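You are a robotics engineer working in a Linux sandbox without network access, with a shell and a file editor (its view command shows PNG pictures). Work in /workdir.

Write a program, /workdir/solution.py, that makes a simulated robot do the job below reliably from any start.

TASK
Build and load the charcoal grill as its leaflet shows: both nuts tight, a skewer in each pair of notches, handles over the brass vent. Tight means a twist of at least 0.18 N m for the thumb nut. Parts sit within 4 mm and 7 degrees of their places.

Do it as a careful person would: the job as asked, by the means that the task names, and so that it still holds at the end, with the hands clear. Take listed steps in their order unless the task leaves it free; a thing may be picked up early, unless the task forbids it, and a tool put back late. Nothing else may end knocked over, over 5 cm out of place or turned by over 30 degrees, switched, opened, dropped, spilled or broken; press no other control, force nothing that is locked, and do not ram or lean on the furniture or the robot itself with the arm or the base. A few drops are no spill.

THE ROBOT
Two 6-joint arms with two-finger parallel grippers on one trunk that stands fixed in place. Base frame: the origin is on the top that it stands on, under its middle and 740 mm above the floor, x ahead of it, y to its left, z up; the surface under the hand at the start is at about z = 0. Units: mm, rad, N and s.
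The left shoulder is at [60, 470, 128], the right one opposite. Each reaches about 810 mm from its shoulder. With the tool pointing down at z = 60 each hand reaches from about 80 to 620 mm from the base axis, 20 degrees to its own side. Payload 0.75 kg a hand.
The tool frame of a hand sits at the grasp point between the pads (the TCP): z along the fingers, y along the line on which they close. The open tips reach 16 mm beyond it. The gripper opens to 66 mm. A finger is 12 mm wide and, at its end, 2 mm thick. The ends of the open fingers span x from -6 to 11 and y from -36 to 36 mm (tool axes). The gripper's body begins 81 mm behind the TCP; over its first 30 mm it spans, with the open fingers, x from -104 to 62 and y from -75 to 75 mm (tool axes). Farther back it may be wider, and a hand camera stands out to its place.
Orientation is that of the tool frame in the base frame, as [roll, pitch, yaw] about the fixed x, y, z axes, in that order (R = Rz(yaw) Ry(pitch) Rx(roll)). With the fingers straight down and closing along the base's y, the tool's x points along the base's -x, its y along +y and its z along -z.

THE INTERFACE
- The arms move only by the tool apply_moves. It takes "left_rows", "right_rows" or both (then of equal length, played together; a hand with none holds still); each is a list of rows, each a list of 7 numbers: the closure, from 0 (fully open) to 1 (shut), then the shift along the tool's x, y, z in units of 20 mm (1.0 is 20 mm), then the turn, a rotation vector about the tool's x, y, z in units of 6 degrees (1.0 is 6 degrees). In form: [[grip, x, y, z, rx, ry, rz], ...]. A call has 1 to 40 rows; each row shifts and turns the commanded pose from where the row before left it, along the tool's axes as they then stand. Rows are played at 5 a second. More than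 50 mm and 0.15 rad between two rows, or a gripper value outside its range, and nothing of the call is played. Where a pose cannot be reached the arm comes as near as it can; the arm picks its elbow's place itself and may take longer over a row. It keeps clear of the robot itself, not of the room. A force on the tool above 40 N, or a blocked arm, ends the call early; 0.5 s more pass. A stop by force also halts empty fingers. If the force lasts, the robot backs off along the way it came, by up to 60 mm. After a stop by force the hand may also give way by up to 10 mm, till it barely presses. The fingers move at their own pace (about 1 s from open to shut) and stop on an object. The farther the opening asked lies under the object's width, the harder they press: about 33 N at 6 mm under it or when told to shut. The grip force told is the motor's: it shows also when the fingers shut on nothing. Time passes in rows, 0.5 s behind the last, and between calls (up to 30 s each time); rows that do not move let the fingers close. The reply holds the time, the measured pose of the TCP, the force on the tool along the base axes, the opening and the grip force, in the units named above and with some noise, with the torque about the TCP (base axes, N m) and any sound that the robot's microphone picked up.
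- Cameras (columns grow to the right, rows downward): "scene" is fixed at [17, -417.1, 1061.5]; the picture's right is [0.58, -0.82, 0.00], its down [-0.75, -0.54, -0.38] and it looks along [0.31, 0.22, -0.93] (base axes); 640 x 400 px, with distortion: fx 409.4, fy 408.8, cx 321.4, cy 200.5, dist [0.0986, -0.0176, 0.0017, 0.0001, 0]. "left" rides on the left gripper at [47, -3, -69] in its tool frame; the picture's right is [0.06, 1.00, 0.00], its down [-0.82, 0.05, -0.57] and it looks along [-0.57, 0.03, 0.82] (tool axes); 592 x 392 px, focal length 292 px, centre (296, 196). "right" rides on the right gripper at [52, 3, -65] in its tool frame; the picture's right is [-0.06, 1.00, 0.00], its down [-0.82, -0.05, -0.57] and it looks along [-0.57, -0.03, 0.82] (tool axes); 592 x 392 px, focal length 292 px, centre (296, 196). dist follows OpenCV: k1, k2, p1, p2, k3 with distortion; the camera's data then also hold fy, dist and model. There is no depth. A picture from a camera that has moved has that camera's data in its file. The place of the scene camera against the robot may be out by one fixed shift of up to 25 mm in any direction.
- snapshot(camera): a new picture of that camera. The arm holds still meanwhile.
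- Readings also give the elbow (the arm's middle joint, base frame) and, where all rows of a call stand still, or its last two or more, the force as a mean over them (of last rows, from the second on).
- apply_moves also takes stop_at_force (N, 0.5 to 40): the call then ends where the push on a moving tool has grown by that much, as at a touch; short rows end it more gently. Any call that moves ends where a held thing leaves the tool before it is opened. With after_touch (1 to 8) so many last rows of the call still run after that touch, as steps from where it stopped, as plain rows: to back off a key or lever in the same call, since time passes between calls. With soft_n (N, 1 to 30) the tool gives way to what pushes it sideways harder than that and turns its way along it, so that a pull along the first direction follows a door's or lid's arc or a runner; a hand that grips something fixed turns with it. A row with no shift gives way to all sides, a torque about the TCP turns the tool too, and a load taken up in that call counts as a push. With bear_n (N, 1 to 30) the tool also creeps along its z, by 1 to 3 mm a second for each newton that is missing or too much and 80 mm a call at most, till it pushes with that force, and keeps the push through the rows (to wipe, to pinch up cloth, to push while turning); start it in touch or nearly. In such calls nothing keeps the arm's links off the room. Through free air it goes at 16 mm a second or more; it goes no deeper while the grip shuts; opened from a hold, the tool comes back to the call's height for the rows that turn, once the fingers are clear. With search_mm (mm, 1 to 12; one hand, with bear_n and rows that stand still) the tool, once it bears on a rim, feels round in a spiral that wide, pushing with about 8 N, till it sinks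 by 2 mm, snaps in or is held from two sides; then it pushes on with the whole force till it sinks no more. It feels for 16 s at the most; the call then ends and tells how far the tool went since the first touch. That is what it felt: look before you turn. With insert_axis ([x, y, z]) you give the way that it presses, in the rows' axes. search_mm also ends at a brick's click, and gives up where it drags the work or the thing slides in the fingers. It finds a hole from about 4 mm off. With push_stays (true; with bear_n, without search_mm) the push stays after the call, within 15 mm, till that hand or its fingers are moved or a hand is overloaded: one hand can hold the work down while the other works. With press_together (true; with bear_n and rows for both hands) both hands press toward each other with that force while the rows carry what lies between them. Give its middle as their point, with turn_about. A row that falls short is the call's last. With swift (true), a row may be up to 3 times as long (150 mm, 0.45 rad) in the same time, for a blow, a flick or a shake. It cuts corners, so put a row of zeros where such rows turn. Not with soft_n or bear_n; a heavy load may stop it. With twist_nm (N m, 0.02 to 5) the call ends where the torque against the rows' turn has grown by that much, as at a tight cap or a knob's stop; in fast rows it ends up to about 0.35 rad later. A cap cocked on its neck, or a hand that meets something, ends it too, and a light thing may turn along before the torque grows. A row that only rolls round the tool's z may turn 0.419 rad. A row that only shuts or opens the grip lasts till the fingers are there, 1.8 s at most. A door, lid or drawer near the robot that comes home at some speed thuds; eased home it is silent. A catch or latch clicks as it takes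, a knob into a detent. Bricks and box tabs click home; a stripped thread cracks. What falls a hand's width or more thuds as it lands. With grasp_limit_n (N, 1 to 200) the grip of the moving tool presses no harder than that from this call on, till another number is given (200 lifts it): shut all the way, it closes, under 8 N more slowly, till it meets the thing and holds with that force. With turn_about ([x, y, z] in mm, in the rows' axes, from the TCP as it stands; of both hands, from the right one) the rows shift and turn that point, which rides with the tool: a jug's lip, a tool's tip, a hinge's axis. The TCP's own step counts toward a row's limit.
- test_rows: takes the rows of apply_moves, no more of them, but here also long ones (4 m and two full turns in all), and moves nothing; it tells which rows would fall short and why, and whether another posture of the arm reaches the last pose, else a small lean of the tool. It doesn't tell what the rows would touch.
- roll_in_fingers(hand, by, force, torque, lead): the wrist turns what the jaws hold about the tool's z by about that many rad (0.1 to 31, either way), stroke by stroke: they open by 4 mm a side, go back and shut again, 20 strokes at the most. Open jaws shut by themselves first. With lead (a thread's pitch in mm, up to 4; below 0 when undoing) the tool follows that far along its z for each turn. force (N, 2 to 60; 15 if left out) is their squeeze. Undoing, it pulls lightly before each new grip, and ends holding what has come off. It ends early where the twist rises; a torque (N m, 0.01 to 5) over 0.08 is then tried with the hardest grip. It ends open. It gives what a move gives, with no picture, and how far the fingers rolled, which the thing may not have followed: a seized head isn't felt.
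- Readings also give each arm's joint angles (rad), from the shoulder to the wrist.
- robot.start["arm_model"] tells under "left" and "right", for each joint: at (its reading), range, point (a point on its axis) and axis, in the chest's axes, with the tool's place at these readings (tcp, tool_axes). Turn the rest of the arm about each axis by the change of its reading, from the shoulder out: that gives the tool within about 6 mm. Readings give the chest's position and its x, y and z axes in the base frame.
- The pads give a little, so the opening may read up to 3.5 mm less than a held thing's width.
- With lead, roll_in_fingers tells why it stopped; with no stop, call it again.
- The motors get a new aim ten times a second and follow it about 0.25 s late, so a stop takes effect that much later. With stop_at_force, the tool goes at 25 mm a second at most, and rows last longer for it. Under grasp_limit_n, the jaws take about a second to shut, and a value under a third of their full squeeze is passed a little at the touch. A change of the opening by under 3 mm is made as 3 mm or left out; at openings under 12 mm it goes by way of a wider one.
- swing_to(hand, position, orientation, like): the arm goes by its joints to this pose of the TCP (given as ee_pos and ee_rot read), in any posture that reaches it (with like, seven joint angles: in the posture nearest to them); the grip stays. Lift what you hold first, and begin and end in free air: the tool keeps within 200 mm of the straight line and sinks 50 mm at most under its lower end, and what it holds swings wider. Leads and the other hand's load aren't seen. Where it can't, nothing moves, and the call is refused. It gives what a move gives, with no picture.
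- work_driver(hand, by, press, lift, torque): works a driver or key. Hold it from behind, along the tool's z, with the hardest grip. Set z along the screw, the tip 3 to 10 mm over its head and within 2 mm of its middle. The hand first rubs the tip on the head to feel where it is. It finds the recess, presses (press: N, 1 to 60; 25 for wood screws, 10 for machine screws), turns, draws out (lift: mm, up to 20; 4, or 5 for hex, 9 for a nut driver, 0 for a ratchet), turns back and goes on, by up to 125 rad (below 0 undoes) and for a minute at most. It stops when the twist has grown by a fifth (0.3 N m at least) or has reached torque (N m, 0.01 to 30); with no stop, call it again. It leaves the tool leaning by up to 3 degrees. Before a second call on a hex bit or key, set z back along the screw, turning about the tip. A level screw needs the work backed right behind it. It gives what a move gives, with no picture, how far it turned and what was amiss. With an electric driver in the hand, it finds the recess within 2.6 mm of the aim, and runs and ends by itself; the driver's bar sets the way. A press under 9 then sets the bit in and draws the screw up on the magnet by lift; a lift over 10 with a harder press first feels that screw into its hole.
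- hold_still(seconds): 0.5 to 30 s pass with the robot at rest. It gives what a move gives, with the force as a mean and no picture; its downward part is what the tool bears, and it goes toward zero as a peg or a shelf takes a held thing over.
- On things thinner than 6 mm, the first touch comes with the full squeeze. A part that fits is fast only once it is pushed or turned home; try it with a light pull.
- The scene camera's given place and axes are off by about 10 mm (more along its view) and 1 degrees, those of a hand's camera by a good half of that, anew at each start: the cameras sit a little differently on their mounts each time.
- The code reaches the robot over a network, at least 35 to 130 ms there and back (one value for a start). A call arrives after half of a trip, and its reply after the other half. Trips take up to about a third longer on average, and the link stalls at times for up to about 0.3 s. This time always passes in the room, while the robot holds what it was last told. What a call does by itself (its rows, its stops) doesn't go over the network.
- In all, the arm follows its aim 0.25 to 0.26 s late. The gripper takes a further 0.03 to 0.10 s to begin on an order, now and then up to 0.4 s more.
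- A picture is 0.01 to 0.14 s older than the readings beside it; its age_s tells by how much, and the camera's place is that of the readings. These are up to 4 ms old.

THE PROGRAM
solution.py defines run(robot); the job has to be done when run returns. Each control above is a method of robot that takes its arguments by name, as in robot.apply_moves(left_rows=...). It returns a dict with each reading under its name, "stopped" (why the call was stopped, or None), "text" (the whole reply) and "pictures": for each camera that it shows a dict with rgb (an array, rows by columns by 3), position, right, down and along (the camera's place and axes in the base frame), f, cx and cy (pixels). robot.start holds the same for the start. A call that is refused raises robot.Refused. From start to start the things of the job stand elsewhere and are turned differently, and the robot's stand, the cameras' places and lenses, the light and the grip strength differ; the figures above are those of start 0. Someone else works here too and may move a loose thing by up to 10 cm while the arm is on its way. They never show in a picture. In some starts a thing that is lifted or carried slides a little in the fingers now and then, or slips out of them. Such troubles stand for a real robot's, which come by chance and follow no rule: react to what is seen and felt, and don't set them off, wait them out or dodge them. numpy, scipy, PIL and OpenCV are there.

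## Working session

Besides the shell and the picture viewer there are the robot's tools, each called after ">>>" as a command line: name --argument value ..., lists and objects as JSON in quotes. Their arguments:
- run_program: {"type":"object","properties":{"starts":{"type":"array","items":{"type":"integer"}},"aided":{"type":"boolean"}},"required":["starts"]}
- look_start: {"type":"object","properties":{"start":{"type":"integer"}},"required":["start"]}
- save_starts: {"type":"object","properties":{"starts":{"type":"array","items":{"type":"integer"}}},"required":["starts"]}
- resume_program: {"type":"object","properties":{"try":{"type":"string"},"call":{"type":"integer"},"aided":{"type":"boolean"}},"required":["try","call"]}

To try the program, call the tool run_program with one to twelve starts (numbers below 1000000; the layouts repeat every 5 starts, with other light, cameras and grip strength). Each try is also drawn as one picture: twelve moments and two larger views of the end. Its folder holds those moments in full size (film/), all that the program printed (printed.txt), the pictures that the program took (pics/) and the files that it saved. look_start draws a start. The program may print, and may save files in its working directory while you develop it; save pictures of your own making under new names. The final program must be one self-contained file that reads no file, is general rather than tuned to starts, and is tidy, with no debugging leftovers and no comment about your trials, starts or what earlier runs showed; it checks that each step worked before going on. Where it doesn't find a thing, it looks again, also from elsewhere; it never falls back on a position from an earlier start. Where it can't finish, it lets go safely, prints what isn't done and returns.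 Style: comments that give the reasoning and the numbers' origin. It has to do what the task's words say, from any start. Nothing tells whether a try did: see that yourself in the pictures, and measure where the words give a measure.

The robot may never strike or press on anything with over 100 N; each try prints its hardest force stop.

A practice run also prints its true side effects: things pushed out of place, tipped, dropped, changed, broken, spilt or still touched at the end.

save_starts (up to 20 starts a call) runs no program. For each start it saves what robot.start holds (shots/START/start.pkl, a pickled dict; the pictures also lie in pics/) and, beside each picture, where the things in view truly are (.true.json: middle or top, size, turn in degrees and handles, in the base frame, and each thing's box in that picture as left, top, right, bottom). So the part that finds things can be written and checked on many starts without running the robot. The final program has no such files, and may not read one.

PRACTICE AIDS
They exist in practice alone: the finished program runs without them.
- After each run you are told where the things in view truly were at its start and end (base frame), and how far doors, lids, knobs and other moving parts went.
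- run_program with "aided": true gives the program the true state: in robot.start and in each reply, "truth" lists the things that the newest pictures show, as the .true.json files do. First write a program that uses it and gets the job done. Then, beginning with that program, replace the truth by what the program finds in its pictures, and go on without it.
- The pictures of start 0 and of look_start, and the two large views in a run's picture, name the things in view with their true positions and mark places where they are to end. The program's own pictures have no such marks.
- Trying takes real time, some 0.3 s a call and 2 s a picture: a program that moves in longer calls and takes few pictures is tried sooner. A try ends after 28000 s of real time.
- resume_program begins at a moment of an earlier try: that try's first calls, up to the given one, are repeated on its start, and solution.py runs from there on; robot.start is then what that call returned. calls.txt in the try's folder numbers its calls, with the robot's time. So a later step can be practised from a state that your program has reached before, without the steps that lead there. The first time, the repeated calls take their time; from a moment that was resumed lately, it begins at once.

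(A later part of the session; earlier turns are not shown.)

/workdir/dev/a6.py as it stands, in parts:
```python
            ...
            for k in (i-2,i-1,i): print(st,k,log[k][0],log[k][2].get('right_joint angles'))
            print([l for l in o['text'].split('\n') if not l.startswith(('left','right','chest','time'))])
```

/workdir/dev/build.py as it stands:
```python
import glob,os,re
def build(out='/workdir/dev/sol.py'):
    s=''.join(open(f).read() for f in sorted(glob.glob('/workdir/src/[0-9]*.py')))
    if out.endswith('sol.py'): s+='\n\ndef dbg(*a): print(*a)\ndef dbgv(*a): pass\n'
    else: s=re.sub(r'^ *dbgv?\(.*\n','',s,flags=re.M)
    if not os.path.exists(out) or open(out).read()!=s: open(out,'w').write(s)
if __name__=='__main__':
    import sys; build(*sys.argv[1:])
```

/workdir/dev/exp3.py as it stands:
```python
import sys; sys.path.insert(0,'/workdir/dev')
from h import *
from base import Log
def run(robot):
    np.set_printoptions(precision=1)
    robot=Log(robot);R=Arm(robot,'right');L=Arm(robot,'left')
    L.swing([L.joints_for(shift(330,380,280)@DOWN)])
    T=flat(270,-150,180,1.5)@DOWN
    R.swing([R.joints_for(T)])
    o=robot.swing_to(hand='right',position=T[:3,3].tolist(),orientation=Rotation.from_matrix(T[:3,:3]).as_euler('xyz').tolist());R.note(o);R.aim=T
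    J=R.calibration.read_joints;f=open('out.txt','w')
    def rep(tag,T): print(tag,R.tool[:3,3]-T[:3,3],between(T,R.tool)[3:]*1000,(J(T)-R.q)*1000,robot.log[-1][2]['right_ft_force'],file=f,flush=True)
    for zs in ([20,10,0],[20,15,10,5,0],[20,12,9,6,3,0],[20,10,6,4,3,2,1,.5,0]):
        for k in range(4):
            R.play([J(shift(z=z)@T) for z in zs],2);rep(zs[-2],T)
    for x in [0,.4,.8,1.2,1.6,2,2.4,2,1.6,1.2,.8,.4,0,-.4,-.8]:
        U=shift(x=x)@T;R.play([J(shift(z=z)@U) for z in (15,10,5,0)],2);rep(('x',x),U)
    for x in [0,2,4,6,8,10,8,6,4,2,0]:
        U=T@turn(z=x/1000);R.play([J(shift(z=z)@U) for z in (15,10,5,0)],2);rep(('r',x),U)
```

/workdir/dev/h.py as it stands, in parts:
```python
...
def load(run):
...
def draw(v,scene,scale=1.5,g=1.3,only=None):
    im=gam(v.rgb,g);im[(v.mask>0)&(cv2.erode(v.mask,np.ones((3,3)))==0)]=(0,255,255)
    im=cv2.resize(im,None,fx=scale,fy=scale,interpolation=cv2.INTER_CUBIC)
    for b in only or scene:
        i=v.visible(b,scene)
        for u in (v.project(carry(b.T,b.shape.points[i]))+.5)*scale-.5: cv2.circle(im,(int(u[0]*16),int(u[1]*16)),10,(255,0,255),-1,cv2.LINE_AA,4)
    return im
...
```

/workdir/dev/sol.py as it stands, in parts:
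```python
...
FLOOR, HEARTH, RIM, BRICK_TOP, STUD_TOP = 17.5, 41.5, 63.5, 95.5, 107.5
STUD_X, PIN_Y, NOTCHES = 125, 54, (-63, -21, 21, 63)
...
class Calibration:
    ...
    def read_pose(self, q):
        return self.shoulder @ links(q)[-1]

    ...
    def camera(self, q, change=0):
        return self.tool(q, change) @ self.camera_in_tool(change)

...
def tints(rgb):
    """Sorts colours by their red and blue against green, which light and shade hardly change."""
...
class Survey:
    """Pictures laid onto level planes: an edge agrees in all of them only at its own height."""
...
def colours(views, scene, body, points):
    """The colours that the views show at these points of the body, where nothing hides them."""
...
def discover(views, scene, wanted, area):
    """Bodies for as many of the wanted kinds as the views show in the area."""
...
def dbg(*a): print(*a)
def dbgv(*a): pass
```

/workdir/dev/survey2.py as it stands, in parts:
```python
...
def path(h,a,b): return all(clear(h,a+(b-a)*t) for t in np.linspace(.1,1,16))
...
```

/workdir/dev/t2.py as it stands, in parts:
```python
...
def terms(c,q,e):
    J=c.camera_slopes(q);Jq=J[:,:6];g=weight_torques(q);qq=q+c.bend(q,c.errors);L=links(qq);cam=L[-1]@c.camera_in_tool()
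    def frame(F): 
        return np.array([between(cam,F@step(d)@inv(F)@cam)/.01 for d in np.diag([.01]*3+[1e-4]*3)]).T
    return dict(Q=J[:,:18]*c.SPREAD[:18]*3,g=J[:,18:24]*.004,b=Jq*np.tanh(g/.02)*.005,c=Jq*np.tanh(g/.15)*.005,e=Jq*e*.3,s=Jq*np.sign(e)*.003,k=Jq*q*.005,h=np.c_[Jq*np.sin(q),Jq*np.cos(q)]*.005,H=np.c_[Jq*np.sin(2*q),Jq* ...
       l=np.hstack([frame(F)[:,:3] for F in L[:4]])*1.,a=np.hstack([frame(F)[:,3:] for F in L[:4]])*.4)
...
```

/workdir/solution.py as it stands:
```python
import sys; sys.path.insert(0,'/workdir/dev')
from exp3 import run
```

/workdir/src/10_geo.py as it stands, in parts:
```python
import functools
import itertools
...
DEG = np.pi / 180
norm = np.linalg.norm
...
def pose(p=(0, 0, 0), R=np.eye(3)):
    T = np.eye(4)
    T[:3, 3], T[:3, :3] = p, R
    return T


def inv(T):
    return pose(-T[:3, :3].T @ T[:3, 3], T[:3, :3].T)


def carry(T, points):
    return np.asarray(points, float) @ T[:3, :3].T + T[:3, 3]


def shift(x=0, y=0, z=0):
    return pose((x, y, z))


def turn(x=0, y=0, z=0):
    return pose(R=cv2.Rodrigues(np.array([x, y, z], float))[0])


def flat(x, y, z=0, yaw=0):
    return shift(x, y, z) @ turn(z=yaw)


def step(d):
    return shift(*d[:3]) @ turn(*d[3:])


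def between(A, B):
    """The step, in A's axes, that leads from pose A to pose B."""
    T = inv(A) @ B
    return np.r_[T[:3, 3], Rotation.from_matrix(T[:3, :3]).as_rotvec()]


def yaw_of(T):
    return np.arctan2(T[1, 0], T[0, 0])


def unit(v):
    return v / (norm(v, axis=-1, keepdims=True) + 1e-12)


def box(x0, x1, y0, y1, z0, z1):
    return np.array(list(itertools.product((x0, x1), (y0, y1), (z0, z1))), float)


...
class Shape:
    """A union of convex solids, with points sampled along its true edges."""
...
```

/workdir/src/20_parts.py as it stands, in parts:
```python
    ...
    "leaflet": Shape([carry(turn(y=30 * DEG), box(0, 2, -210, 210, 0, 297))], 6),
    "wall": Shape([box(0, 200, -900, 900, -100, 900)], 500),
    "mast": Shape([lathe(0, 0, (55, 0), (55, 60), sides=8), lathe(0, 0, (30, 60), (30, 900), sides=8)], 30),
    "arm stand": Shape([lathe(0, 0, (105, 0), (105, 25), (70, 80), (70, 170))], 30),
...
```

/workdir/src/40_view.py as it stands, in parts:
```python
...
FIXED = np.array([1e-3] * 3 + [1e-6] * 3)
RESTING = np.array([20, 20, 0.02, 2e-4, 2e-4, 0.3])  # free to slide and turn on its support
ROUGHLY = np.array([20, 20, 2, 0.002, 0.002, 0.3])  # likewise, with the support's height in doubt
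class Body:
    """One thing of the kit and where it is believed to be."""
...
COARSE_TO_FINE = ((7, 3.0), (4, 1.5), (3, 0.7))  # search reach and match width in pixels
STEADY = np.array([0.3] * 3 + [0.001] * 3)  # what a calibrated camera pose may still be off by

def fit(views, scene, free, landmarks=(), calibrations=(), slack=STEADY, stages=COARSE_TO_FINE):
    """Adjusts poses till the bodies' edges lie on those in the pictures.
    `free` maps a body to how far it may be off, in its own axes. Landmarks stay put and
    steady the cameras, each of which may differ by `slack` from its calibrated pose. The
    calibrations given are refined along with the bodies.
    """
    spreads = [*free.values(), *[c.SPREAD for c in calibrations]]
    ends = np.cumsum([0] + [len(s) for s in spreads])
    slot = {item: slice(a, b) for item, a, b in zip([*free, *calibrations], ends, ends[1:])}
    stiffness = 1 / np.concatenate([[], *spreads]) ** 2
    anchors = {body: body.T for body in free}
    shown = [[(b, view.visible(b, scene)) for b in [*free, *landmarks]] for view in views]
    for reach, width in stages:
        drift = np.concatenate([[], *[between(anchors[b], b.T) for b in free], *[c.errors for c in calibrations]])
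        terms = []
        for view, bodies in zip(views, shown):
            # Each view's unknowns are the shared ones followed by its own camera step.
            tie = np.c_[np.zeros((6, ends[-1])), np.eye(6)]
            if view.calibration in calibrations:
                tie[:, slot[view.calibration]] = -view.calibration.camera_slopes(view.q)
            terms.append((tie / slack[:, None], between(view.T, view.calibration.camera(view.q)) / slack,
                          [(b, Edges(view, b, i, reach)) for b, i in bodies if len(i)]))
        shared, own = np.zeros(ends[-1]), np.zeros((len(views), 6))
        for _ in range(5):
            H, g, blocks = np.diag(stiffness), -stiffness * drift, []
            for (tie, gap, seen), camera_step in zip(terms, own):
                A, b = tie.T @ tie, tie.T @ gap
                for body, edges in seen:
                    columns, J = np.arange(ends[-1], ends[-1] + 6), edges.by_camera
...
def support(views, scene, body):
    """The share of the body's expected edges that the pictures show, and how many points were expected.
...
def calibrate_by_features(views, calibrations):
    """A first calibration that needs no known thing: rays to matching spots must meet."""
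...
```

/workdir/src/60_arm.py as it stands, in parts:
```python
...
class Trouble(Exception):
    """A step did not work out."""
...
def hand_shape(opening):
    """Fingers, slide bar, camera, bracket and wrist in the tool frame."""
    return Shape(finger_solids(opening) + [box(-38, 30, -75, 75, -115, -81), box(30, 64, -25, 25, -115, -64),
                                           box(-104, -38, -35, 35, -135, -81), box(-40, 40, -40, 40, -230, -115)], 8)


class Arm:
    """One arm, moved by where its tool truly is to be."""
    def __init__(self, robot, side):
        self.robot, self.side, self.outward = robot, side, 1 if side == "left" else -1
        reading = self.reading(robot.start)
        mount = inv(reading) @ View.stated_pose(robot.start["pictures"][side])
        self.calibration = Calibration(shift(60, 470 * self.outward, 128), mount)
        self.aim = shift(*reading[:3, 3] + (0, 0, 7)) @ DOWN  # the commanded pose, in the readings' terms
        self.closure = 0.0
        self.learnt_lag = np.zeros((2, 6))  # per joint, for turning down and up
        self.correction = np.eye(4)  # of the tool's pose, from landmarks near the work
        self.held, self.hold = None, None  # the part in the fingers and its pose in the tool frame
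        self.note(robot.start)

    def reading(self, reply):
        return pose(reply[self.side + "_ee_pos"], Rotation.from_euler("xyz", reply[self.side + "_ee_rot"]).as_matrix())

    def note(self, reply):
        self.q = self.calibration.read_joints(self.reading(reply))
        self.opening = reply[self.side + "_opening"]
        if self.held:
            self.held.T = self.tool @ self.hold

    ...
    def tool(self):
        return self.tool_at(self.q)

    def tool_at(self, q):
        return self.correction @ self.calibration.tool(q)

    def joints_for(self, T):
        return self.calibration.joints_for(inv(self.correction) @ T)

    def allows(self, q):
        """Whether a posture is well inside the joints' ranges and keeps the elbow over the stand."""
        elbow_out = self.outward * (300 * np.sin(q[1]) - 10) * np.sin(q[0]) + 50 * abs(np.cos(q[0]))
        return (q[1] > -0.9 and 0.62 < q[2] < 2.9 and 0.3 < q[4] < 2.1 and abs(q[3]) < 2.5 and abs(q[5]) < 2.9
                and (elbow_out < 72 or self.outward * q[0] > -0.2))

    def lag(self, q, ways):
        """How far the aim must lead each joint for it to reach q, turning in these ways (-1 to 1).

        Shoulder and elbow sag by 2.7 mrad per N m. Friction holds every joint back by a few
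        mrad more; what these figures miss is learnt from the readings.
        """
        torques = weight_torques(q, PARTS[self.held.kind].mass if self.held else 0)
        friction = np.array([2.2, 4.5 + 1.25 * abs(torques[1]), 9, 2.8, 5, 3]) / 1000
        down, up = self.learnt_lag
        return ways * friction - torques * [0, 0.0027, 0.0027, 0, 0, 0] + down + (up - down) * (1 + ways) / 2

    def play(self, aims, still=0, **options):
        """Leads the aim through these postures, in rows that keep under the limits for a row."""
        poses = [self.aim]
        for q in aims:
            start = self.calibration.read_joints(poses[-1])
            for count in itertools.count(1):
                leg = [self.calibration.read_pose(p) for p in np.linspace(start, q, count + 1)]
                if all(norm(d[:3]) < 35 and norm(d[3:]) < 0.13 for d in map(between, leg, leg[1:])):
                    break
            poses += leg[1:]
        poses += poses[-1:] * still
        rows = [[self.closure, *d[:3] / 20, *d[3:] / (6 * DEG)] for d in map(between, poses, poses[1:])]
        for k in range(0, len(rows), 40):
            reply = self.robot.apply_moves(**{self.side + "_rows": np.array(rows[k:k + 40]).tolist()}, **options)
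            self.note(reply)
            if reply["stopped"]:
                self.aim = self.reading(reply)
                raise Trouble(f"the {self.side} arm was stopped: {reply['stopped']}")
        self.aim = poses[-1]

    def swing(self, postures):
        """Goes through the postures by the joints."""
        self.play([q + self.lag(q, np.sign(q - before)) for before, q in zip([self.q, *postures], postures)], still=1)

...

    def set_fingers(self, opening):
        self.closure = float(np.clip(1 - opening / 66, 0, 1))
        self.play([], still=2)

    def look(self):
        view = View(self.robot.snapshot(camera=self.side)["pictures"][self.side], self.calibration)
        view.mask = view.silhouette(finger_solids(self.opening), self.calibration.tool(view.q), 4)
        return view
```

View /workdir/runs/013_start20/film.png

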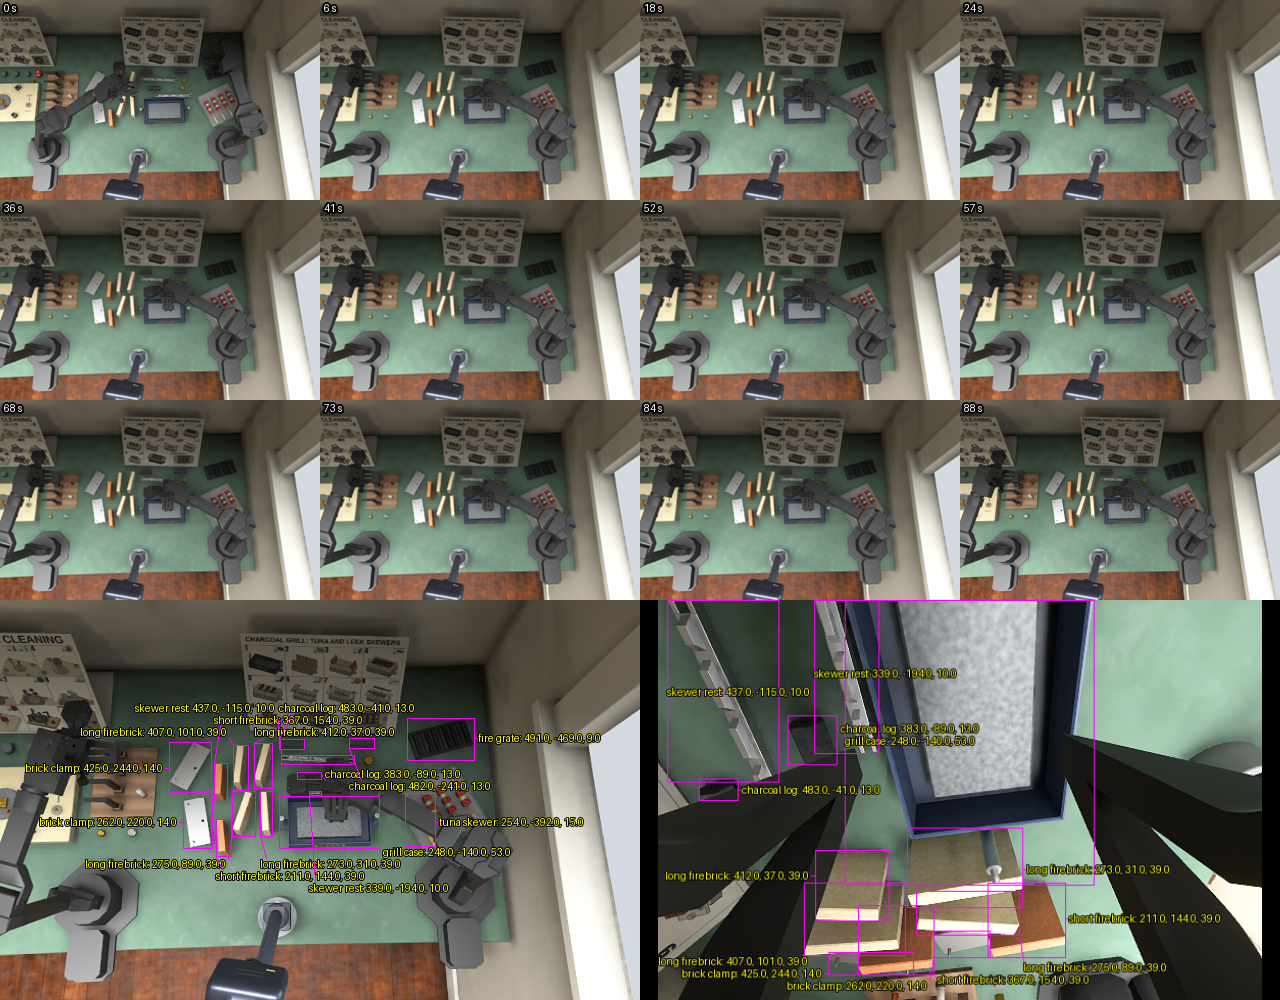

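```bash
cd /workdir && python - <<'E'
p='src/20_parts.py';s=open(p).read()
s=s.replace('''    "wall": Shape([box(0, 200, -900, 900, -100, 900)], 500),
''','''    # The hand cameras see only a wall's foot; higher up, room is left for a window sill.
    "wall": Shape([box(0, 200, -900, 900, -100, 900), box(-60, 0, -900, 900, 370, 900)], 500),
    "clutter": Shape([box(0, 900, -900, 900, -200, 0)], 500),
''')
s+='''
# How a part is taken: where the fingertips go in its frame, the tool's turns about the
# vertical in degrees, the part's width between the fingers and the openings to come with.
Part = collections.namedtuple("Part", "mass tips turns width openings")
PARTS = {
    "long brick": Part(0.15, (0, 0, 54), (0, 180), 18, (44, 30)),
    "short brick": Part(0.12, (0, 0, 54), (0, 180), 18, (44, 30)),
    "grate": Part(0.15, (0, 0, 10), (90, 270), 38.5, (52,)),
    "log": Part(0.03, (0, 0, 8), (0, 180), 30, (50, 40)),
    "clamp": Part(0.08, (0, 0, 4), (0, 180), 55, (66,)),
    "nut": Part(0.03, (0, 0, 3), range(0, 360, 30), 25.6, (46, 34)),
    "rest": Part(0.08, (0, 0, 2.5), (0, 180), 14, (34, 22)),
    "skewer": Part(0.03, (-82, 0, 3), (0,), 9, (30, 20)),
}
'''
open(p,'w').write(s)
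p='src/60_arm.py';s=open(p).read()
i=s.index('    def allows');j=s.index('    def lag')
s=s[:i]+'''    def allows(self, q):
        """Whether a posture is well inside the joints' ranges and keeps the elbow off a wall's sill."""
        elbow_out = self.outward * (300 * np.sin(q[1]) + 27) * np.sin(q[0]) + 24 * abs(np.cos(q[0])) + 87
        return (q[1] > -0.9 and 0.62 < q[2] < 2.9 and 0.3 < q[4] < 2.1 and abs(q[3]) < 2.5 and abs(q[5]) < 2.9
                and elbow_out < self.elbow_room)

'''+s[j:]
s=s.replace('''        self.closure = 0.0
''','''        self.closure = 0.0
        self.elbow_room = np.inf  # from the shoulder to a wall beside it
''')
s=s.replace('[2.2, 4.5 + 1.25 * abs(torques[1]), 9, 2.8, 5, 3]','[1.7, 4.5 + 1.25 * abs(torques[1]), 8, 2, 4, 2]')
i=s.index('    def swing');j=s.index('    def set_fingers')
s=s[:i]+'''    def reset_aim(self):
        """Makes the commanded pose known again, which it isn't at first or after a stop."""
        self.aim = self.calibration.read_pose(self.q + self.lag(self.q, 0))
        self.note(self.robot.swing_to(hand=self.side, position=self.aim[:3, 3].tolist(),
                                      orientation=Rotation.from_matrix(self.aim[:3, :3]).as_euler("xyz").tolist()))
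        self.aim_known = True

    def swing(self, postures):
        """Goes through the postures by the joints, in free air."""
        if not self.aim_known:
            self.reset_aim()
        self.play([q + self.lag(q, np.sign(q - before)) for before, q in zip([self.q, *postures], postures)], still=2)

    def glide(self, *poses, pace=10, learn=False):
        """Moves the tool straight from pose to pose at `pace` mm a row."""
        postures, ways = [self.q], []
        for start, end in zip([self.tool, *poses], poses):
            way = between(start, end)
            count = int(max(norm(way[:3]), 100 * norm(way[3:])) / pace) + 1
            for k in range(1, count + 1):
                postures.append(self.joints_for(start @ step(way * k / count)))
                ways.append(np.clip((postures[-1] - postures[-2]) * count / 0.002, -1, 1))
        # The first row only takes up the friction, so that all joints set off together.
        self.play([q + self.lag(q, w) for q, w in zip(postures, [ways[0], *ways])], still=1)
        if learn and self.aim_known:
            share = 0.3 + 0.2 * np.outer((-1, 1), ways[-1])
            self.learnt_lag += share * np.clip(postures[-1] - self.q, -0.01, 0.01)
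        dbg('   glide', (self.tool[:3, 3] - poses[-1][:3, 3]).round(1), np.degrees(between(poses[-1], self.tool)[3:]).round(1), ((postures[-1] - self.q) * 1000).round(1), ways[-1].round())

    def settle(self, T, tolerance=0.7):
        """Comes down to T through free air, and again from above while the readings lie beside it."""
        self.glide(T, learn=True)
        for _ in range(3):
            if norm((self.tool[:3, 3] - T[:3, 3]) * (1, 1, 0.5)) > tolerance:
                self.glide(shift(z=6) @ T, T, learn=True)

'''+s[j:]
s=s.replace('''        self.aim = shift(*reading[:3, 3] + (0, 0, 7)) @ DOWN  # the commanded pose, in the readings' terms
''','''        self.aim, self.aim_known = reading, False  # the commanded pose, in the readings' terms
''')
s=s.replace('''                self.aim = self.reading(reply)
''','''                self.aim, self.aim_known = self.reading(reply), False
''')
open(p,'w').write(s)
E
sed -i 's/^import functools/import collections\nimport functools/' src/10_geo.py
cat > src/70_bench.py <<'E'


# ---------------------------------------------------------------- both arms at the table

KIT = ["case", "grate"] + ["long brick", "skewer"] * 4 + ["log"] * 3 + ["short brick", "clamp", "nut", "rest"] * 2
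TABLE = np.array([20, 820, -700, 480])  # the area within the arms' reach: x from, to, y from, to
CARRY_HEIGHT = 90  # hands and loads travel above the tallest loose part, a standing brick


class Bench:
    """Knows what lies where, and moves the arms between those things."""

    def __init__(self, robot):
        self.right, self.left = Arm(robot, "right"), Arm(robot, "left")
        self.random = np.random.default_rng(0)
        self.loose, self.built = [], []
        self.own_body = [Body("mast", np.eye(4)), *[Body("arm stand", shift(60, y)) for y in (-470, 470)]]
        # Till the room has been measured, it is taken to be cramped.
        self.room = [Body("clutter", shift(z=130)), Body("wall", flat(590, 0)), Body("wall", flat(0, -555, 0, -np.pi / 2))]
        self.right.elbow_room = 115

    @property
    def things(self):
        return self.built + self.loose

    @property
    def scene(self):
        return self.things + [b for b in self.room if b.kind == "leaflet"]

    # ---- finding a way

    def clearance(self, T, opening, load=None, hold=None, load_counts=True):
        """How far a hand at T, and the load that it holds, stay from everything else."""
        others = [b for b in self.things + self.room + self.own_body if b is not load]
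        movers = [(hand_shape(round(opening)), T)] + ([(load.shape, T @ hold)] if load and load_counts else [])
        return min(gap(shape, at, body) for shape, at in movers for body in others)

    def lowest(self, arm, T):
        points = carry(T, hand_shape(round(arm.opening)).corners)
        if arm.held:
            points = np.vstack([points, carry(T @ arm.hold, arm.held.shape.corners)])
        return points[:, 2].min()

    def raised(self, arm, T, by):
        """The tool pose so far above T, leaning about the fingertips where the arm needs that."""
        radial = unit((T - arm.calibration.shoulder)[:2, 3])
        tips = shift(*carry(T, (0, 0, 16)))
        for lean in np.array([0, -3, 3, -6, 6, -10, 10, -15, 15]) * DEG:
            above = shift(z=by) @ tips @ turn(-lean * radial[1], lean * radial[0]) @ inv(tips) @ T
            if arm.allows(arm.joints_for(above)):
                return above
        return None

    def route(self, arm, goal):
        """Postures that lead to the goal posture clear of everything, or None."""
        def room_at(q):
            T = arm.tool_at(q)
            return self.clearance(T, arm.opening, arm.held, arm.hold), self.lowest(arm, T)

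        def passable(a, b):
            way = np.linspace(a, b, int(np.abs((b - a) * (20, 20, 20, 10, 10, 5)).max()) + 3)[1:-1]
            return all(arm.allows(q, 2) for q in way) and all((room_at(q) >= needed).all() for q in way)

        needed = np.min([(15, CARRY_HEIGHT), room_at(arm.q), room_at(goal)], axis=0) - 3
        for middle in ([], [self.rest_posture(arm)]):
            for by in (0, 25, 60, 110):
                ends = [self.raised(arm, arm.tool_at(q), by) if by else None for q in (arm.q, goal)]
                first, last = ([] if T is None else [arm.joints_for(T)] for T in ends)
                postures = [*first, *middle, *last, goal]
                if all(map(passable, [arm.q, *postures], postures)):
                    return postures
        return None

    @staticmethod
    def rest_posture(arm):
        return arm.joints_for(shift(340, 360 * arm.outward, 250) @ DOWN)

    def travel(self, arm, T):
        self.park(self.left if arm is self.right else self.right)
        postures = self.route(arm, arm.joints_for(T))
        if postures is None:
            raise Trouble(f"the {arm.side} arm finds no free way")
        arm.swing(postures)

    def park(self, arm):
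        goal = self.rest_posture(arm)
        if np.abs(arm.q - goal).max() > 0.2:
            postures = self.route(arm, goal)
            if postures is None:
                raise Trouble(f"the {arm.side} arm finds no free way")
            arm.swing(postures)

    # ---- looking

    def look_at(self, arm, point, side=None):
        """A picture of the point from some free viewpoint, toward `side` of it if given; or no picture."""
        self.park(self.left if arm is self.right else self.right)
        for _ in range(3000):
            yaw, pitch, roll, distance = self.random.uniform((-np.pi, -0.6, -0.3, 220), (np.pi, 0.5, 0.3, 340))
            eye = arm.calibration.mount[:3, 3] + distance * np.array([-0.3, 0, 0.95])
            T = flat(*point, yaw) @ turn(y=pitch) @ DOWN @ turn(x=roll) @ shift(*-eye)
            q = arm.joints_for(T)
            if (arm.allows(q) and T[1, 3] < 340 and self.lowest(arm, T) > 140
                    and (side is None or unit(carry(T, arm.calibration.mount[:3, 3]) - point) @ side > 0.3)
                    and self.clearance(T, arm.opening, arm.held, arm.hold) > 12):
                postures = self.route(arm, q)
                if postures:
                    arm.swing(postures)
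                    return [arm.look()]
        return []

    def nearest_arm(self, point):
        return self.left if point[1] > 40 else self.right

    def survey(self):
        """Looks the table over from many postures, which also calibrates arms and cameras."""
        targets = {self.right: [(x, y) for y in (-480, -400, -280, -160, -60, 30) for x in (230, 340, 470)],
                   self.left: [(x, y) for y in (270, 170, 70, -60) for x in (200, 350, 480)]}
        views = [view for arm, points in targets.items() for x, y in points for view in self.look_at(arm, (x, y, 20))]
        calibrations = [self.right.calibration, self.left.calibration]
        calibrate_by_features(views, calibrations)
        table = Survey(views, [], TABLE)
        leaflet, walls = table.leaflet(), table.walls()
        for _ in range(3):
            self.loose = discover(views, leaflet, KIT, TABLE)
            if len(self.loose) == len(KIT):
                break
            views += [view for arm, points in targets.items() for x, y in self.random.permutation(points)[:6]
                      for view in self.look_at(arm, (x, y, 20))]
        for body in self.loose:
            body.T = flat(*body.T[:2, 3], body.T[2, 3] * (body.kind == "skewer"), yaw_of(body.T))
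            self.tell_ends(views, body)
        for _ in range(2):
            fit(views, self.loose + leaflet, {b: ROUGHLY if b.kind == "skewer" else RESTING for b in self.loose},
                calibrations=calibrations)
        self.room = leaflet + walls
        self.right.elbow_room = -carry(inv(walls[1].T) @ self.right.calibration.shoulder,
                                       self.right.calibration.errors[6:9])[0]
        dbg('survey', len(views), 'elbow room', self.right.elbow_room, [(b.kind, b.T[:3, 3].round(), round(yaw_of(b.T) / DEG), round(float(support(views, self.scene, b)[0]), 2) if b in self.loose else 0) for b in self.loose + self.room])
        return views

    def tell_ends(self, views, body):
        """A clamp's outline is the same both ways round; its dark hole tells them apart."""
        if body.kind == "clamp":
            here, opposite = (colours(views, self.scene, body, [(0, y, 15)]) for y in (-15.5, 15.5))
            if len(here) and len(opposite) and here.mean() > opposite.mean():
                body.T = body.T @ turn(z=np.pi)

    def search(self, missing):
        """Looks for parts that are not where they were, first near there and then farther off."""
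        for body in missing:
            self.loose.remove(body)
        for body in missing:
            views, (x, y) = [], body.T[:2, 3]
            for radius in (60, 150, 260):
                for angle in self.random.uniform(0, 2) + np.arange(4) * np.pi / 2:
                    point = np.clip((x + radius * np.cos(angle), y + radius * np.sin(angle), 20),
                                    (140, -500, 20), (560, 330, 20))
                    views += self.look_at(self.nearest_arm((x, y)), point)
                area = np.array([x, x, y, y]) + (radius + 100 + body.shape.radius) * np.array([-1, 1, -1, 1])
                found = discover(views, self.scene, [body.kind], area)
                if found:
                    dbg('refound', body.kind, body.T[:3, 3], found[0].T[:3, 3])
                    body.T = found[0].T
                    self.tell_ends(views, body)
                    self.loose.append(body)
                    break

    def check(self, arm, body):
        """Measures a part anew from where the hand is; False if it or a neighbour has been moved."""
        views, before = [arm.look()], body.T
        fit(views, self.scene, {body: RESTING}, slack=FIXED, stages=WIDE_SEARCH)
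        shares = {b: support(views, self.scene, b) for b in self.loose if norm((b.T - body.T)[:3, 3]) < 150}
        dbg(' check', body.kind, between(before, body.T), [(b.kind, round(float(s), 2), n) for b, (s, n) in shares.items()])
        dbgv(views[0], self.things, 'check')
        if shares[body][0] < 0.5:
            body.T = before
            self.lift_clear(arm)
            self.search([body])
            return False
        return True

    def lift_clear(self, arm):
        """Raises the hand and its load straight up to where they may travel."""
        T = arm.tool
        for by in range(max(0, int(CARRY_HEIGHT - self.lowest(arm, T))), 140, 5):
            above = self.raised(arm, T, by)
            if above is not None and self.clearance(above, arm.opening, arm.held, arm.hold) > 12:
                if by:
                    arm.glide(*[T for T in (self.raised(arm, T, by / 2), above) if T is not None], pace=15)
                return
        raise Trouble(f"the {arm.side} hand cannot get clear")

    # ---- taking and putting down

    def grips(self, kind):
        """Tool poses in the part's frame, the most upright first."""
        part = PARTS[kind]
        return [flat(*part.tips, yaw * DEG) @ DOWN @ turn(y=pitch * DEG) @ turn(x=roll * DEG) @ shift(-2, 0, -16)
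                for roll in ((0, 8, -8, 16, -16, 24, -24) if kind == "skewer" else (0,))
                for pitch in (0, 7, -7, 15, -15, 25, -25, 35, -35) for yaw in part.turns]

    def fits(self, arm, body, at, grip, opening, margin):
        """Whether the hand can come down on, and rise from, the part if that lies `at`."""
        T = at @ grip
        if not arm.allows(arm.joints_for(T)):
            return False
        rise = max(CARRY_HEIGHT - at[2, 3], 35)
        poses = [T, shift(z=10) @ T, self.raised(arm, T, rise / 2), self.raised(arm, T, rise)]
        return (all(P is not None and arm.allows(arm.joints_for(P)) for P in poses)
                and all(self.clearance(P, opening, body, load_counts=False) > margin for P in poses))

    def ways_to_take(self, arm, body, at, goals):
        """Yields grips, with their openings, that suit both the part's pose and one of the goals."""
        part = PARTS[body.kind]
        for margin in (4, 1.5):
            for grip in self.grips(body.kind):
                opening = next((o for o in part.openings if self.fits(arm, body, at, grip, o, margin)), None)
                if opening and any(self.fits(arm, body, goal, grip, part.width + 2, 0) for goal in goals):
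                    yield grip, opening

    def take(self, arm, body, goals):
        """Picks the part up in a way that suits one of the goals."""
        grip, opening = next(self.ways_to_take(arm, body, body.T, goals), (None, None))
        if grip is None:
            raise Trouble(f"the {arm.side} hand has no grip on the {body.kind}")
        arm.correction = np.eye(4)
        T = body.T @ grip
        self.travel(arm, self.raised(arm, T, CARRY_HEIGHT + 10 - carry(T, (0, 0, 16))[2]))
        arm.set_fingers(opening)
        if not self.check(arm, body):
            raise Trouble(f"the {body.kind} had been moved")
        arm.settle(shift(z=body.shape.corners[:, 2].max() - PARTS[body.kind].tips[2] + 4) @ body.T @ grip, 1.5)
        arm.settle(body.T @ grip, 1.2)
        arm.set_fingers(0)
        dbg(' gripped', body.kind, arm.opening)
        if not -5 < arm.opening - PARTS[body.kind].width < 2.5:
            arm.set_fingers(opening)
            raise Trouble(f"the fingers missed the {body.kind}")
        # Shutting centres the part between the fingers and squares it to them.
        hold = inv(arm.tool) @ body.T
        across = hold[:3, :3] @ unit(grip[:3, 1] * (1, 1, 0))
        tips = shift(*PARTS[body.kind].tips)
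        hold = hold @ tips
        hold = pose(hold[:3, 3] * (1, 0, 1), turn(*np.cross(across, (0, 1, 0)))[:3, :3] @ hold[:3, :3]) @ inv(tips)
        arm.held, arm.hold = body, hold
        self.lift_clear(arm)
        self.measure_hold(arm)

    def measure_hold(self, arm):
        """Looks how the part lies in the fingers, between which it may slide and swivel."""
        view, body = arm.look(), arm.held
        view.T = arm.correction @ view.T
        spread = np.abs(arm.hold[:3, :3].T) @ np.array([[3, 0.7, 3], [0.015, 0.06, 0.015]]).T
        fit([view], self.scene, {body: spread.T.ravel()}, slack=FIXED, stages=WIDE_SEARCH)
        share, n = support([view], self.scene, body)
        dbg(' hold', body.kind, between(arm.tool @ arm.hold, body.T) * [1, 1, 1, 57, 57, 57], round(float(share), 2), n, arm.opening)
        dbgv(view, self.things, 'hold')
        arm.hold = inv(arm.tool) @ body.T
        return view

    def lower(self, arm, goal, press=3):
        """Lowers the held part onto its goal; returns how far above the goal it has stopped."""
        while True:
            left = arm.held.T[2, 3] - goal[2, 3]
            aim = max(left - 10, -press)
            arm.glide(shift(z=aim) @ goal @ inv(arm.hold), pace=5)
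            now = arm.held.T[2, 3] - goal[2, 3]
            if aim == -press or now > aim + 3:
                return now

    def let_go(self, arm, spare=10):
        arm.set_fingers(min(66, PARTS[arm.held.kind].width + spare))
        arm.held = None
        self.lift_clear(arm)

    def hand_over(self, body, goals):
        """The left arm puts a part down where the right arm reaches it."""
        spots = sorted(itertools.product(range(120, 400, 20), range(-60, 141, 20)),
                       key=lambda p: np.hypot(p[0] - 60, 470 + abs(p[1])) + 0.5 * max(0, 200 - p[0]))
        for (x, y), yaw in itertools.product(spots, (0, 30, -30, 60, -60, 90)):
            spot = flat(x, y, 0, yaw * DEG + np.pi * (body.T[0, 0] < 0))
            if (all(gap(body.shape, spot, b) > 15 for b in self.scene + self.own_body if b is not body)
                    and next(self.ways_to_take(self.right, body, spot, goals), None)
                    and next(self.ways_to_take(self.left, body, body.T, [spot]), None)):
                break
        else:
            raise Trouble(f"there is no room to hand the {body.kind} over")
        dbg(' spot', spot[:2, 3], yaw)
        arm = self.left
        self.take(arm, body, [spot])
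        self.travel(arm, self.raised(arm, spot @ inv(arm.hold), CARRY_HEIGHT))
        self.measure_hold(arm)
        T = spot @ inv(arm.hold)
        arm.glide(self.raised(arm, T, CARRY_HEIGHT / 2), shift(z=6) @ T, pace=15, learn=True)
        dbg(' down', self.lower(arm, spot, 2))
        self.let_go(arm)
        body.T = flat(*body.T[:2, 3], 0, yaw_of(body.T))
E
python - <<'E'
p='/workdir/src/40_view.py';s=open(p).read()
s=s.replace('''STEADY = ''','''WIDE_SEARCH = ((16, 8.0), *COARSE_TO_FINE)
STEADY = ''')
s=s.replace('''            terms.append((tie / slack[:, None], between(view.T, view.calibration.camera(view.q)) / slack,''','''                anchors[view] = view.calibration.camera(view.q)
            terms.append((tie / slack[:, None], between(view.T, anchors[view]) / slack,''')
s=s.replace("anchors = {body: body.T for body in free}","anchors = {item: item.T for item in [*free, *views]}")
open(p,'w').write(s)
p='/workdir/src/60_arm.py';s=open(p).read()
s=s.replace('def allows(self, q):','def allows(self, q, leeway=0):').replace('''(q[1] > -0.9 and 0.62 < q[2] < 2.9 and 0.3 < q[4] < 2.1 and abs(q[3]) < 2.5 and abs(q[5]) < 2.9
                and elbow_out < self.elbow_room)''','''(elbow_out < self.elbow_room + leeway and (q + 0.02 * leeway > (-2, -0.9, 0.62, -2.5, 0.3, -2.9)).all()
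                and (q - 0.02 * leeway < (2, 1.15, 2.9, 2.5, 2.1, 2.9)).all())''')
open(p,'w').write(s)
E
```

```text
(no output)
```

```bash
cd /workdir && cat > src/80_job.py <<'E'


# ---------------------------------------------------------------- the job

# The leaflet's steps: each part and its place in the case's frame, whose -y side has the vent.
STEPS = ([("long brick", flat(54.3 * a, 53.3 * b, FLOOR)) for b in (1, -1) for a in (1, -1)]
         + [("short brick", flat(98 * a, 0, FLOOR, np.pi / 2)) for a in (1, -1)]
         + [("grate", flat(0, 0, HEARTH))]
         + [("log", flat(x, 0, HEARTH + 8, np.pi / 2)) for x in (55, -55, 0)]
         + [("clamp", flat((STUD_X - 15.5) * a, 0, BRICK_TOP - 12, a * np.pi / 2)) for a in (1, -1)]
         + [("nut", flat(STUD_X * a, 0, BRICK_TOP + 3)) for a in (1, -1)]
         + [("rest", flat(0, PIN_Y * b, BRICK_TOP + 3)) for b in (1, -1)]
         + [("skewer", flat(x, 0, BRICK_TOP + 6.5, np.pi / 2)) for x in NOTCHES])


class Job(Bench):
    def find_case(self, views):
        """Takes the case as the frame of the work, turned so that the brass vent is on its -y side."""
        self.case = case = next(b for b in self.loose if b.kind == "case")
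        self.loose.remove(case)
        self.built.append(case)
        plate = np.array([(x, -66.5, z) for x in range(-36, 37, 6) for z in (26, 47)])
        for _ in range(4):
            if tints(colours(views, self.scene, case, plate))["brass"].sum() > 8:
                return
            case.T = case.T @ turn(z=np.pi)
            if len(colours(views, self.scene, case, plate)) < 20:
                views = views + self.look_at(self.right, carry(case.T, plate.mean(0)), -case.T[:3, 1])
        raise Trouble("the vent was not seen")

    def sight(self, arm):
        """One picture tells how the part is held and where the hand is against the case."""
        view = self.measure_hold(arm)
        before = view.T
        fit([view], self.scene, {}, landmarks=[self.case], slack=np.array([1] * 3 + [0.003] * 3))
        tool = arm.tool
        arm.correction = view.T @ inv(before) @ arm.correction
        arm.held.T = arm.tool @ arm.hold
        dbg(' sight', (arm.tool - tool)[:3, 3], between(tool, arm.tool)[3:] / DEG, support([view], self.scene, self.case))
        dbgv(view, self.things, 'sight')

    def lead_in(self, kind, place):
        """The part's poses, in the case's frame, from above the case to just over its seat."""
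        a, b = np.sign(place[:2, 3])
        over_groove = shift(z=HEARTH + 4 - FLOOR) @ place
        if kind == "long brick":
            # It comes down over the hearth and goes sideways to the wall, past its neighbour.
            inside = shift(-3 * a, -22 * b) @ over_groove
            return [shift(z=60) @ inside, inside, shift(y=-22 * b) @ over_groove, over_groove]
        if kind == "short brick":
            # It comes down askew; turning square then pushes the long bricks out to the walls.
            inside = shift(x=-40 * a) @ over_groove
            askew = inside @ turn(z=40 * DEG)
            return [shift(z=60) @ askew, askew, inside, over_groove]
        entry = {"grate": 54, "log": 46, "clamp": 12, "nut": 9, "rest": 12, "skewer": 9}[kind]
        return [shift(z=entry + up) @ place for up in (25, 8, 2.5)]

    def install(self, kind, place):
        arm, case = self.right, self.case.T
        turns = {"clamp": [0], "skewer": [0], "nut": range(0, 360, 45)}.get(kind, [0, 180])
        goals = [case @ place @ turn(z=t * DEG) for t in turns]
        body = min((b for b in self.loose if b.kind == kind), key=lambda b: norm(b.T[:2, 3] - (60, -300)))
        if not next(self.ways_to_take(arm, body, body.T, goals), None):
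            self.hand_over(body, goals)
        self.take(arm, body, goals)
        options = [turn(z=t * DEG) for t, goal in zip(turns, goals)
                   if self.fits(arm, body, goal, inv(arm.hold), arm.opening, -2)]
        spin = min(options, key=lambda S: abs(arm.joints_for(case @ place @ S @ inv(arm.hold))[5]))
        goal, (over, near, *way) = case @ place @ spin, [case @ T @ spin for T in self.lead_in(kind, place)]
        self.travel(arm, self.raised(arm, over @ inv(arm.hold), 0))
        self.measure_hold(arm)
        arm.glide(near @ inv(arm.hold), learn=True)
        self.sight(arm)
        for T in way[:-1]:
            arm.glide(T @ inv(arm.hold), pace=6)
        if len(way) > 1:
            arm.glide(way[-1] @ inv(arm.hold), pace=6)
        else:
            arm.settle(way[-1] @ inv(arm.hold))
        if kind == "nut":
            self.screw(arm, goal)
        else:
            above = self.lower(arm, goal)
            dbg(' lowered', above, between(goal, body.T))
            if above > 4 and kind != "log":
                above = self.jiggle(arm, goal)
            self.let_go(arm, 5 if kind == "log" else 10)
        self.loose.remove(body)
        self.built.append(body)
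        body.T = goal
        view = arm.look()
        view.T = arm.correction @ view.T
        fit([view], self.scene, {body: np.array([3, 3, 3, .05, .05, .05])}, slack=FIXED, stages=WIDE_SEARCH)
        dbg(' placed', kind, between(goal, body.T) * [1, 1, 1, 57, 57, 57], support([view], self.scene, body))
        dbgv(view, self.things, 'placed')
        body.T = goal

    def jiggle(self, arm, goal):
        """Rubs the part round in widening circles, bearing down lightly, till it drops into its seat."""
        for radius in (1.5, 2.5, 4):
            height = arm.held.T[2, 3] - goal[2, 3]
            arm.glide(*[shift(radius * np.cos(a), radius * np.sin(a), height - 3) @ goal @ inv(arm.hold)
                        for a in np.arange(9) * np.pi / 4])
            above = self.lower(arm, goal)
            dbg(' jiggled', radius, above)
            if above < 4:
                return above
        raise Trouble("it does not go in")

    def screw(self, arm, goal):
        raise Trouble("no nut yet")
E
cat > dev/devrun.py <<'E'
"""Development harness: logs, draws and saves the state before each step."""
import sys; sys.path.insert(0,'/workdir/dev')
from h import *
import traceback,copy
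class Tap:
    def __init__(s,robot): s.r=robot;s.start=robot.start;s.Refused=robot.Refused;s.n=0;s.t=0;s.seen=set()
    def __getattr__(s,n):
        f=getattr(s.r,n)
        def g(**kw):
            s.n+=1;o=f(**kw);s.t=o.get('time_s',s.t);s.last=o
            ex=[l for l in o['text'].split('\n') if not l.startswith(('left_','right_','chest','time')) and n!='snapshot' and not(l in s.seen and 'so far' in l)]
            s.seen|=set(ex)
            if ex: sol.dbg('!!',n,ex)
            return o
        return g
def setup(robot):
    np.set_printoptions(precision=1,legacy='1.25')
    robot=Tap(robot);f=open('dbg.txt','w');os.makedirs('v',exist_ok=True)
    sol.dbg=lambda *a:print(f'{robot.n}',*a,file=f,flush=True)
    def dbgv(v,things,tag):
        cv2.imwrite(f'v/{robot.n:04d}_{tag}.jpg',draw(v,things,1.25)[...,::-1],[cv2.IMWRITE_JPEG_QUALITY,85])
        pickle.dump(dict(T=v.T,q=v.q,err=v.calibration.errors,B=[(b.kind,b.T) for b in things],n=robot.n),open(f'v/{robot.n:04d}_{tag}.pkl','wb'))
    sol.dbgv=dbgv
    return robot
def dump(job,robot,k):
    for a in (job.left,job.right): a.robot=None
    pickle.dump((job,k,robot.n),open(f'state{k}.pkl','wb'))
    for a in (job.left,job.right): a.robot=robot
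def restore(robot):
    import glob
    key=(robot.start['time_s'])
    run,k=open('/workdir/dev/resume.txt').read().split()
    job,k,robot.n=pickle.load(open(f'/workdir/runs/{run}/state{k}.pkl','rb'))
    for a in (job.left,job.right): a.robot=robot
    return job,k
def run(robot):
    robot=setup(robot);t0=time.time()
    try:
        if robot.start.get('time_s',1)>0: job,k0=restore(robot)
        else: job=Job(robot);k0=0;job.find_case(job.survey())
        for k,(kind,place) in list(enumerate(STEPS))[k0:]:
            dump(job,robot,k);sol.dbg('== STEP',k,kind,'t',robot.t,'real',round(time.time()-t0),'cpu',round(time.process_time()))
            for attempt in range(3):
                try: job.install(kind,place);break
                except Trouble as e:
                    sol.dbg('TROUBLE',e)
                    if 'moved' not in str(e): raise
    except Exception: sol.dbg(traceback.format_exc())
E
sed -i 's/exp3/devrun/' solution.py; python -c "
import sys;sys.path.insert(0,'dev')
import devrun"
```

```text
(no output)
```

>>> run_program --starts '[21]'

```text
start 21: the program ran to its end; ended at 87 s after 39 calls; force stops 0; side effects: none; picture: runs/014_start21/film.png
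truly, at the start (base frame, mm): grill case middle [286.0, -145.0, 53.0], turned -78.0 degrees; long firebrick middle [182.0, 18.0, 39.0], turned 6.0 degrees; long firebrick middle [187.0, 81.0, 39.0], turned -29.0 degrees; long firebrick middle [460.0, 85.0, 39.0], turned -5.0 degrees; long firebrick middle [365.0, 133.0, 39.0], turned 1.0 degrees; short firebrick middle [159.0, 186.0, 39.0], turned 18.0 degrees; short firebrick middle [437.0, 221.0, 39.0], turned -21.0 degrees; fire grate middle [527.0, -399.0, 9.0], turned -82.0 degrees; charcoal log middle [496.0, 6.0, 13.0], turned 5.0 degrees; charcoal log middle [504.0, -94.0, 13.0], turned 5.0 degrees; charcoal log middle [515.0, -245.0, 13.0], turned 20.0 degrees; brick clamp middle [172.0, 288.0, 14.0], turned -65.0 degrees; brick clamp middle [382.0, 326.0, 14.0], turned -87.0 degrees; skewer rest middle [401.0, -82.0, 10.0], turned -79.0 degrees; skewer rest middle [458.0, -57.0, 10.0], turned -88.0 degrees; tuna skewer middle [350.0, -379.0, 15.0], turned -85.0 degrees
truly, at the end (base frame, mm): grill case middle [286.0, -145.0, 53.0], turned -78.0 degrees; long firebrick middle [182.0, 18.0, 39.0], turned 6.0 degrees; long firebrick middle [187.0, 81.0, 39.0], turned -29.0 degrees; long firebrick middle [460.0, 85.0, 39.0], turned -5.0 degrees; long firebrick middle [365.0, 133.0, 39.0], turned 1.0 degrees; short firebrick middle [159.0, 186.0, 39.0], turned 18.0 degrees; short firebrick middle [437.0, 221.0, 39.0], turned -21.0 degrees; fire grate middle [527.0, -399.0, 9.0], turned -82.0 degrees; charcoal log middle [496.0, 6.0, 13.0], turned 5.0 degrees; charcoal log middle [504.0, -94.0, 13.0], turned 5.0 degrees; charcoal log middle [515.0, -245.0, 13.0], turned 20.0 degrees; brick clamp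 middle [172.0, 288.0, 14.0], turned -65.0 degrees; brick clamp middle [382.0, 326.0, 14.0], turned -87.0 degrees; skewer rest middle [401.0, -82.0, 10.0], turned -79.0 degrees; skewer rest middle [458.0, -57.0, 10.0], turned -88.0 degrees; tuna skewer middle [350.0, -379.0, 15.0], turned -85.0 degrees
```

```bash
cd /workdir && cut -c1-1500 runs/014_start21/dbg.txt | head -90
```

```text
2 !! apply_moves ["left joints allow a turn about the tool's z of: [3.316, -2.618]"]
4 !! apply_moves ["right joints allow a turn about the tool's z of: [0.349, -5.585]"]
6 !! apply_moves ["right joints allow a turn about the tool's z of: [0.349, -5.585]"]
8 !! apply_moves ["right joints allow a turn about the tool's z of: [1.571, -4.538]"]
10 !! apply_moves ["right joints allow a turn about the tool's z of: [0.175, -5.76]"]
12 !! apply_moves ["right joints allow a turn about the tool's z of: [5.236, -0.873]"]
14 !! apply_moves ["right joints allow a turn about the tool's z of: [2.967, -2.967]"]
16 !! apply_moves ["right joints allow a turn about the tool's z of: [5.236, -0.698]"]
18 !! apply_moves ["right joints allow a turn about the tool's z of: [0.873, -5.061]"]
20 !! apply_moves ["right joints allow a turn about the tool's z of: [1.92, -4.014]"]
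22 !! apply_moves ["right joints allow a turn about the tool's z of: [1.222, -4.712]"]
24 !! apply_moves ["right joints allow a turn about the tool's z of: [1.396, -4.538]"]
26 !! apply_moves ["right joints allow a turn about the tool's z of: [2.269, -3.665]"]
28 !! apply_moves ["right joints allow a turn about the tool's z of: [5.236, -0.698]"]
30 !! apply_moves ["right joints allow a turn about the tool's z of: [2.269, -3.84]"]
32 !! apply_moves ["right joints allow a turn about the tool's z of: [2.967, -2.967]"]
34 !! apply_moves ["right joints allow a turn about the tool's z of: [2.094, -3.84]"]
36 !! apply_moves ["right joints allow a turn about the tool's z of: [4.712, -1.222]"]
38 !! apply_moves ["right joints allow a turn about the tool's z of: [1.92, -4.014]"]
39 Traceback (most recent call last):
  File "/workdir/dev/devrun.py", line 40, in run
    else: job=Job(robot);k0=0;job.find_case(job.survey())
                                            ~~~~~~~~~~^^
  File "/workdir/dev/sol.py", line 980, in survey
    views = [view for arm, points in targets.items() for x, y in points for view in self.look_at(arm, (x, y, 20))]
                                                                                    ~~~~~~~~~~~~^^^^^^^^^^^^^^^^^
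  File "/workdir/dev/sol.py", line 958, in look_at
    self.park(self.left if arm is self.right else self.right)
    ~~~~~~~~~^^^^^^^^^^^^^^^^^^^^^^^^^^^^^^^^^^^^^^^^^^^^^^^^
  File "/workdir/dev/sol.py", line 951, in park
    raise Trouble(f"the {arm.side} arm finds no free way")
sol.Trouble: the right arm finds no free way
```

```bash
cd /workdir && python - <<'E'
p='src/70_bench.py';s=open(p).read()
s=s.replace('''        for middle in ([], [self.rest_posture(arm)]):
            for by in (0, 25, 60, 110):
                ends = [self.raised(arm, arm.tool_at(q), by) if by else None for q in (arm.q, goal)]
                first, last = ([] if T is None else [arm.joints_for(T)] for T in ends)
                postures = [*first, *middle, *last, goal]
                if all(map(passable, [arm.q, *postures], postures)):
                    return postures
        return None
''','''        # The direct way first, then ever higher arches, then arches bent aside at random.
        for attempt, by in enumerate([0, 25, 60, 110] * tries):
            ends = [(q, self.raised(arm, arm.tool_at(q), by)) for q in (arm.q, goal)]
            first, last = (q if T is None else arm.joints_for(T) for q, T in ends)
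            middle = (first + last) / 2 + (attempt > 3) * self.random.normal(0, (0.2, 0.2, 0.3, 0.2, 0.3, 0.6))
            postures = [first, middle, last, goal] if by else [middle, goal]
            if all(map(passable, [arm.q, *postures], postures)):
                return postures
        return None
''').replace("def route(self, arm, goal):","def route(self, arm, goal, tries=60):").replace("self.route(arm, q)","self.route(arm, q, 2)")
s=s.replace("+ 3)[1:-1]","+ 3)[1:]").replace("shift(340, 360 * arm.outward, 250)","shift(380, 380 * arm.outward, 220)")
open(p,'w').write(s)
p='dev/devrun.py';s=open(p).read()
s=s.replace("('left_','right_',","('left','right',")
open(p,'w').write(s)
E
```

```text
(no output)
```

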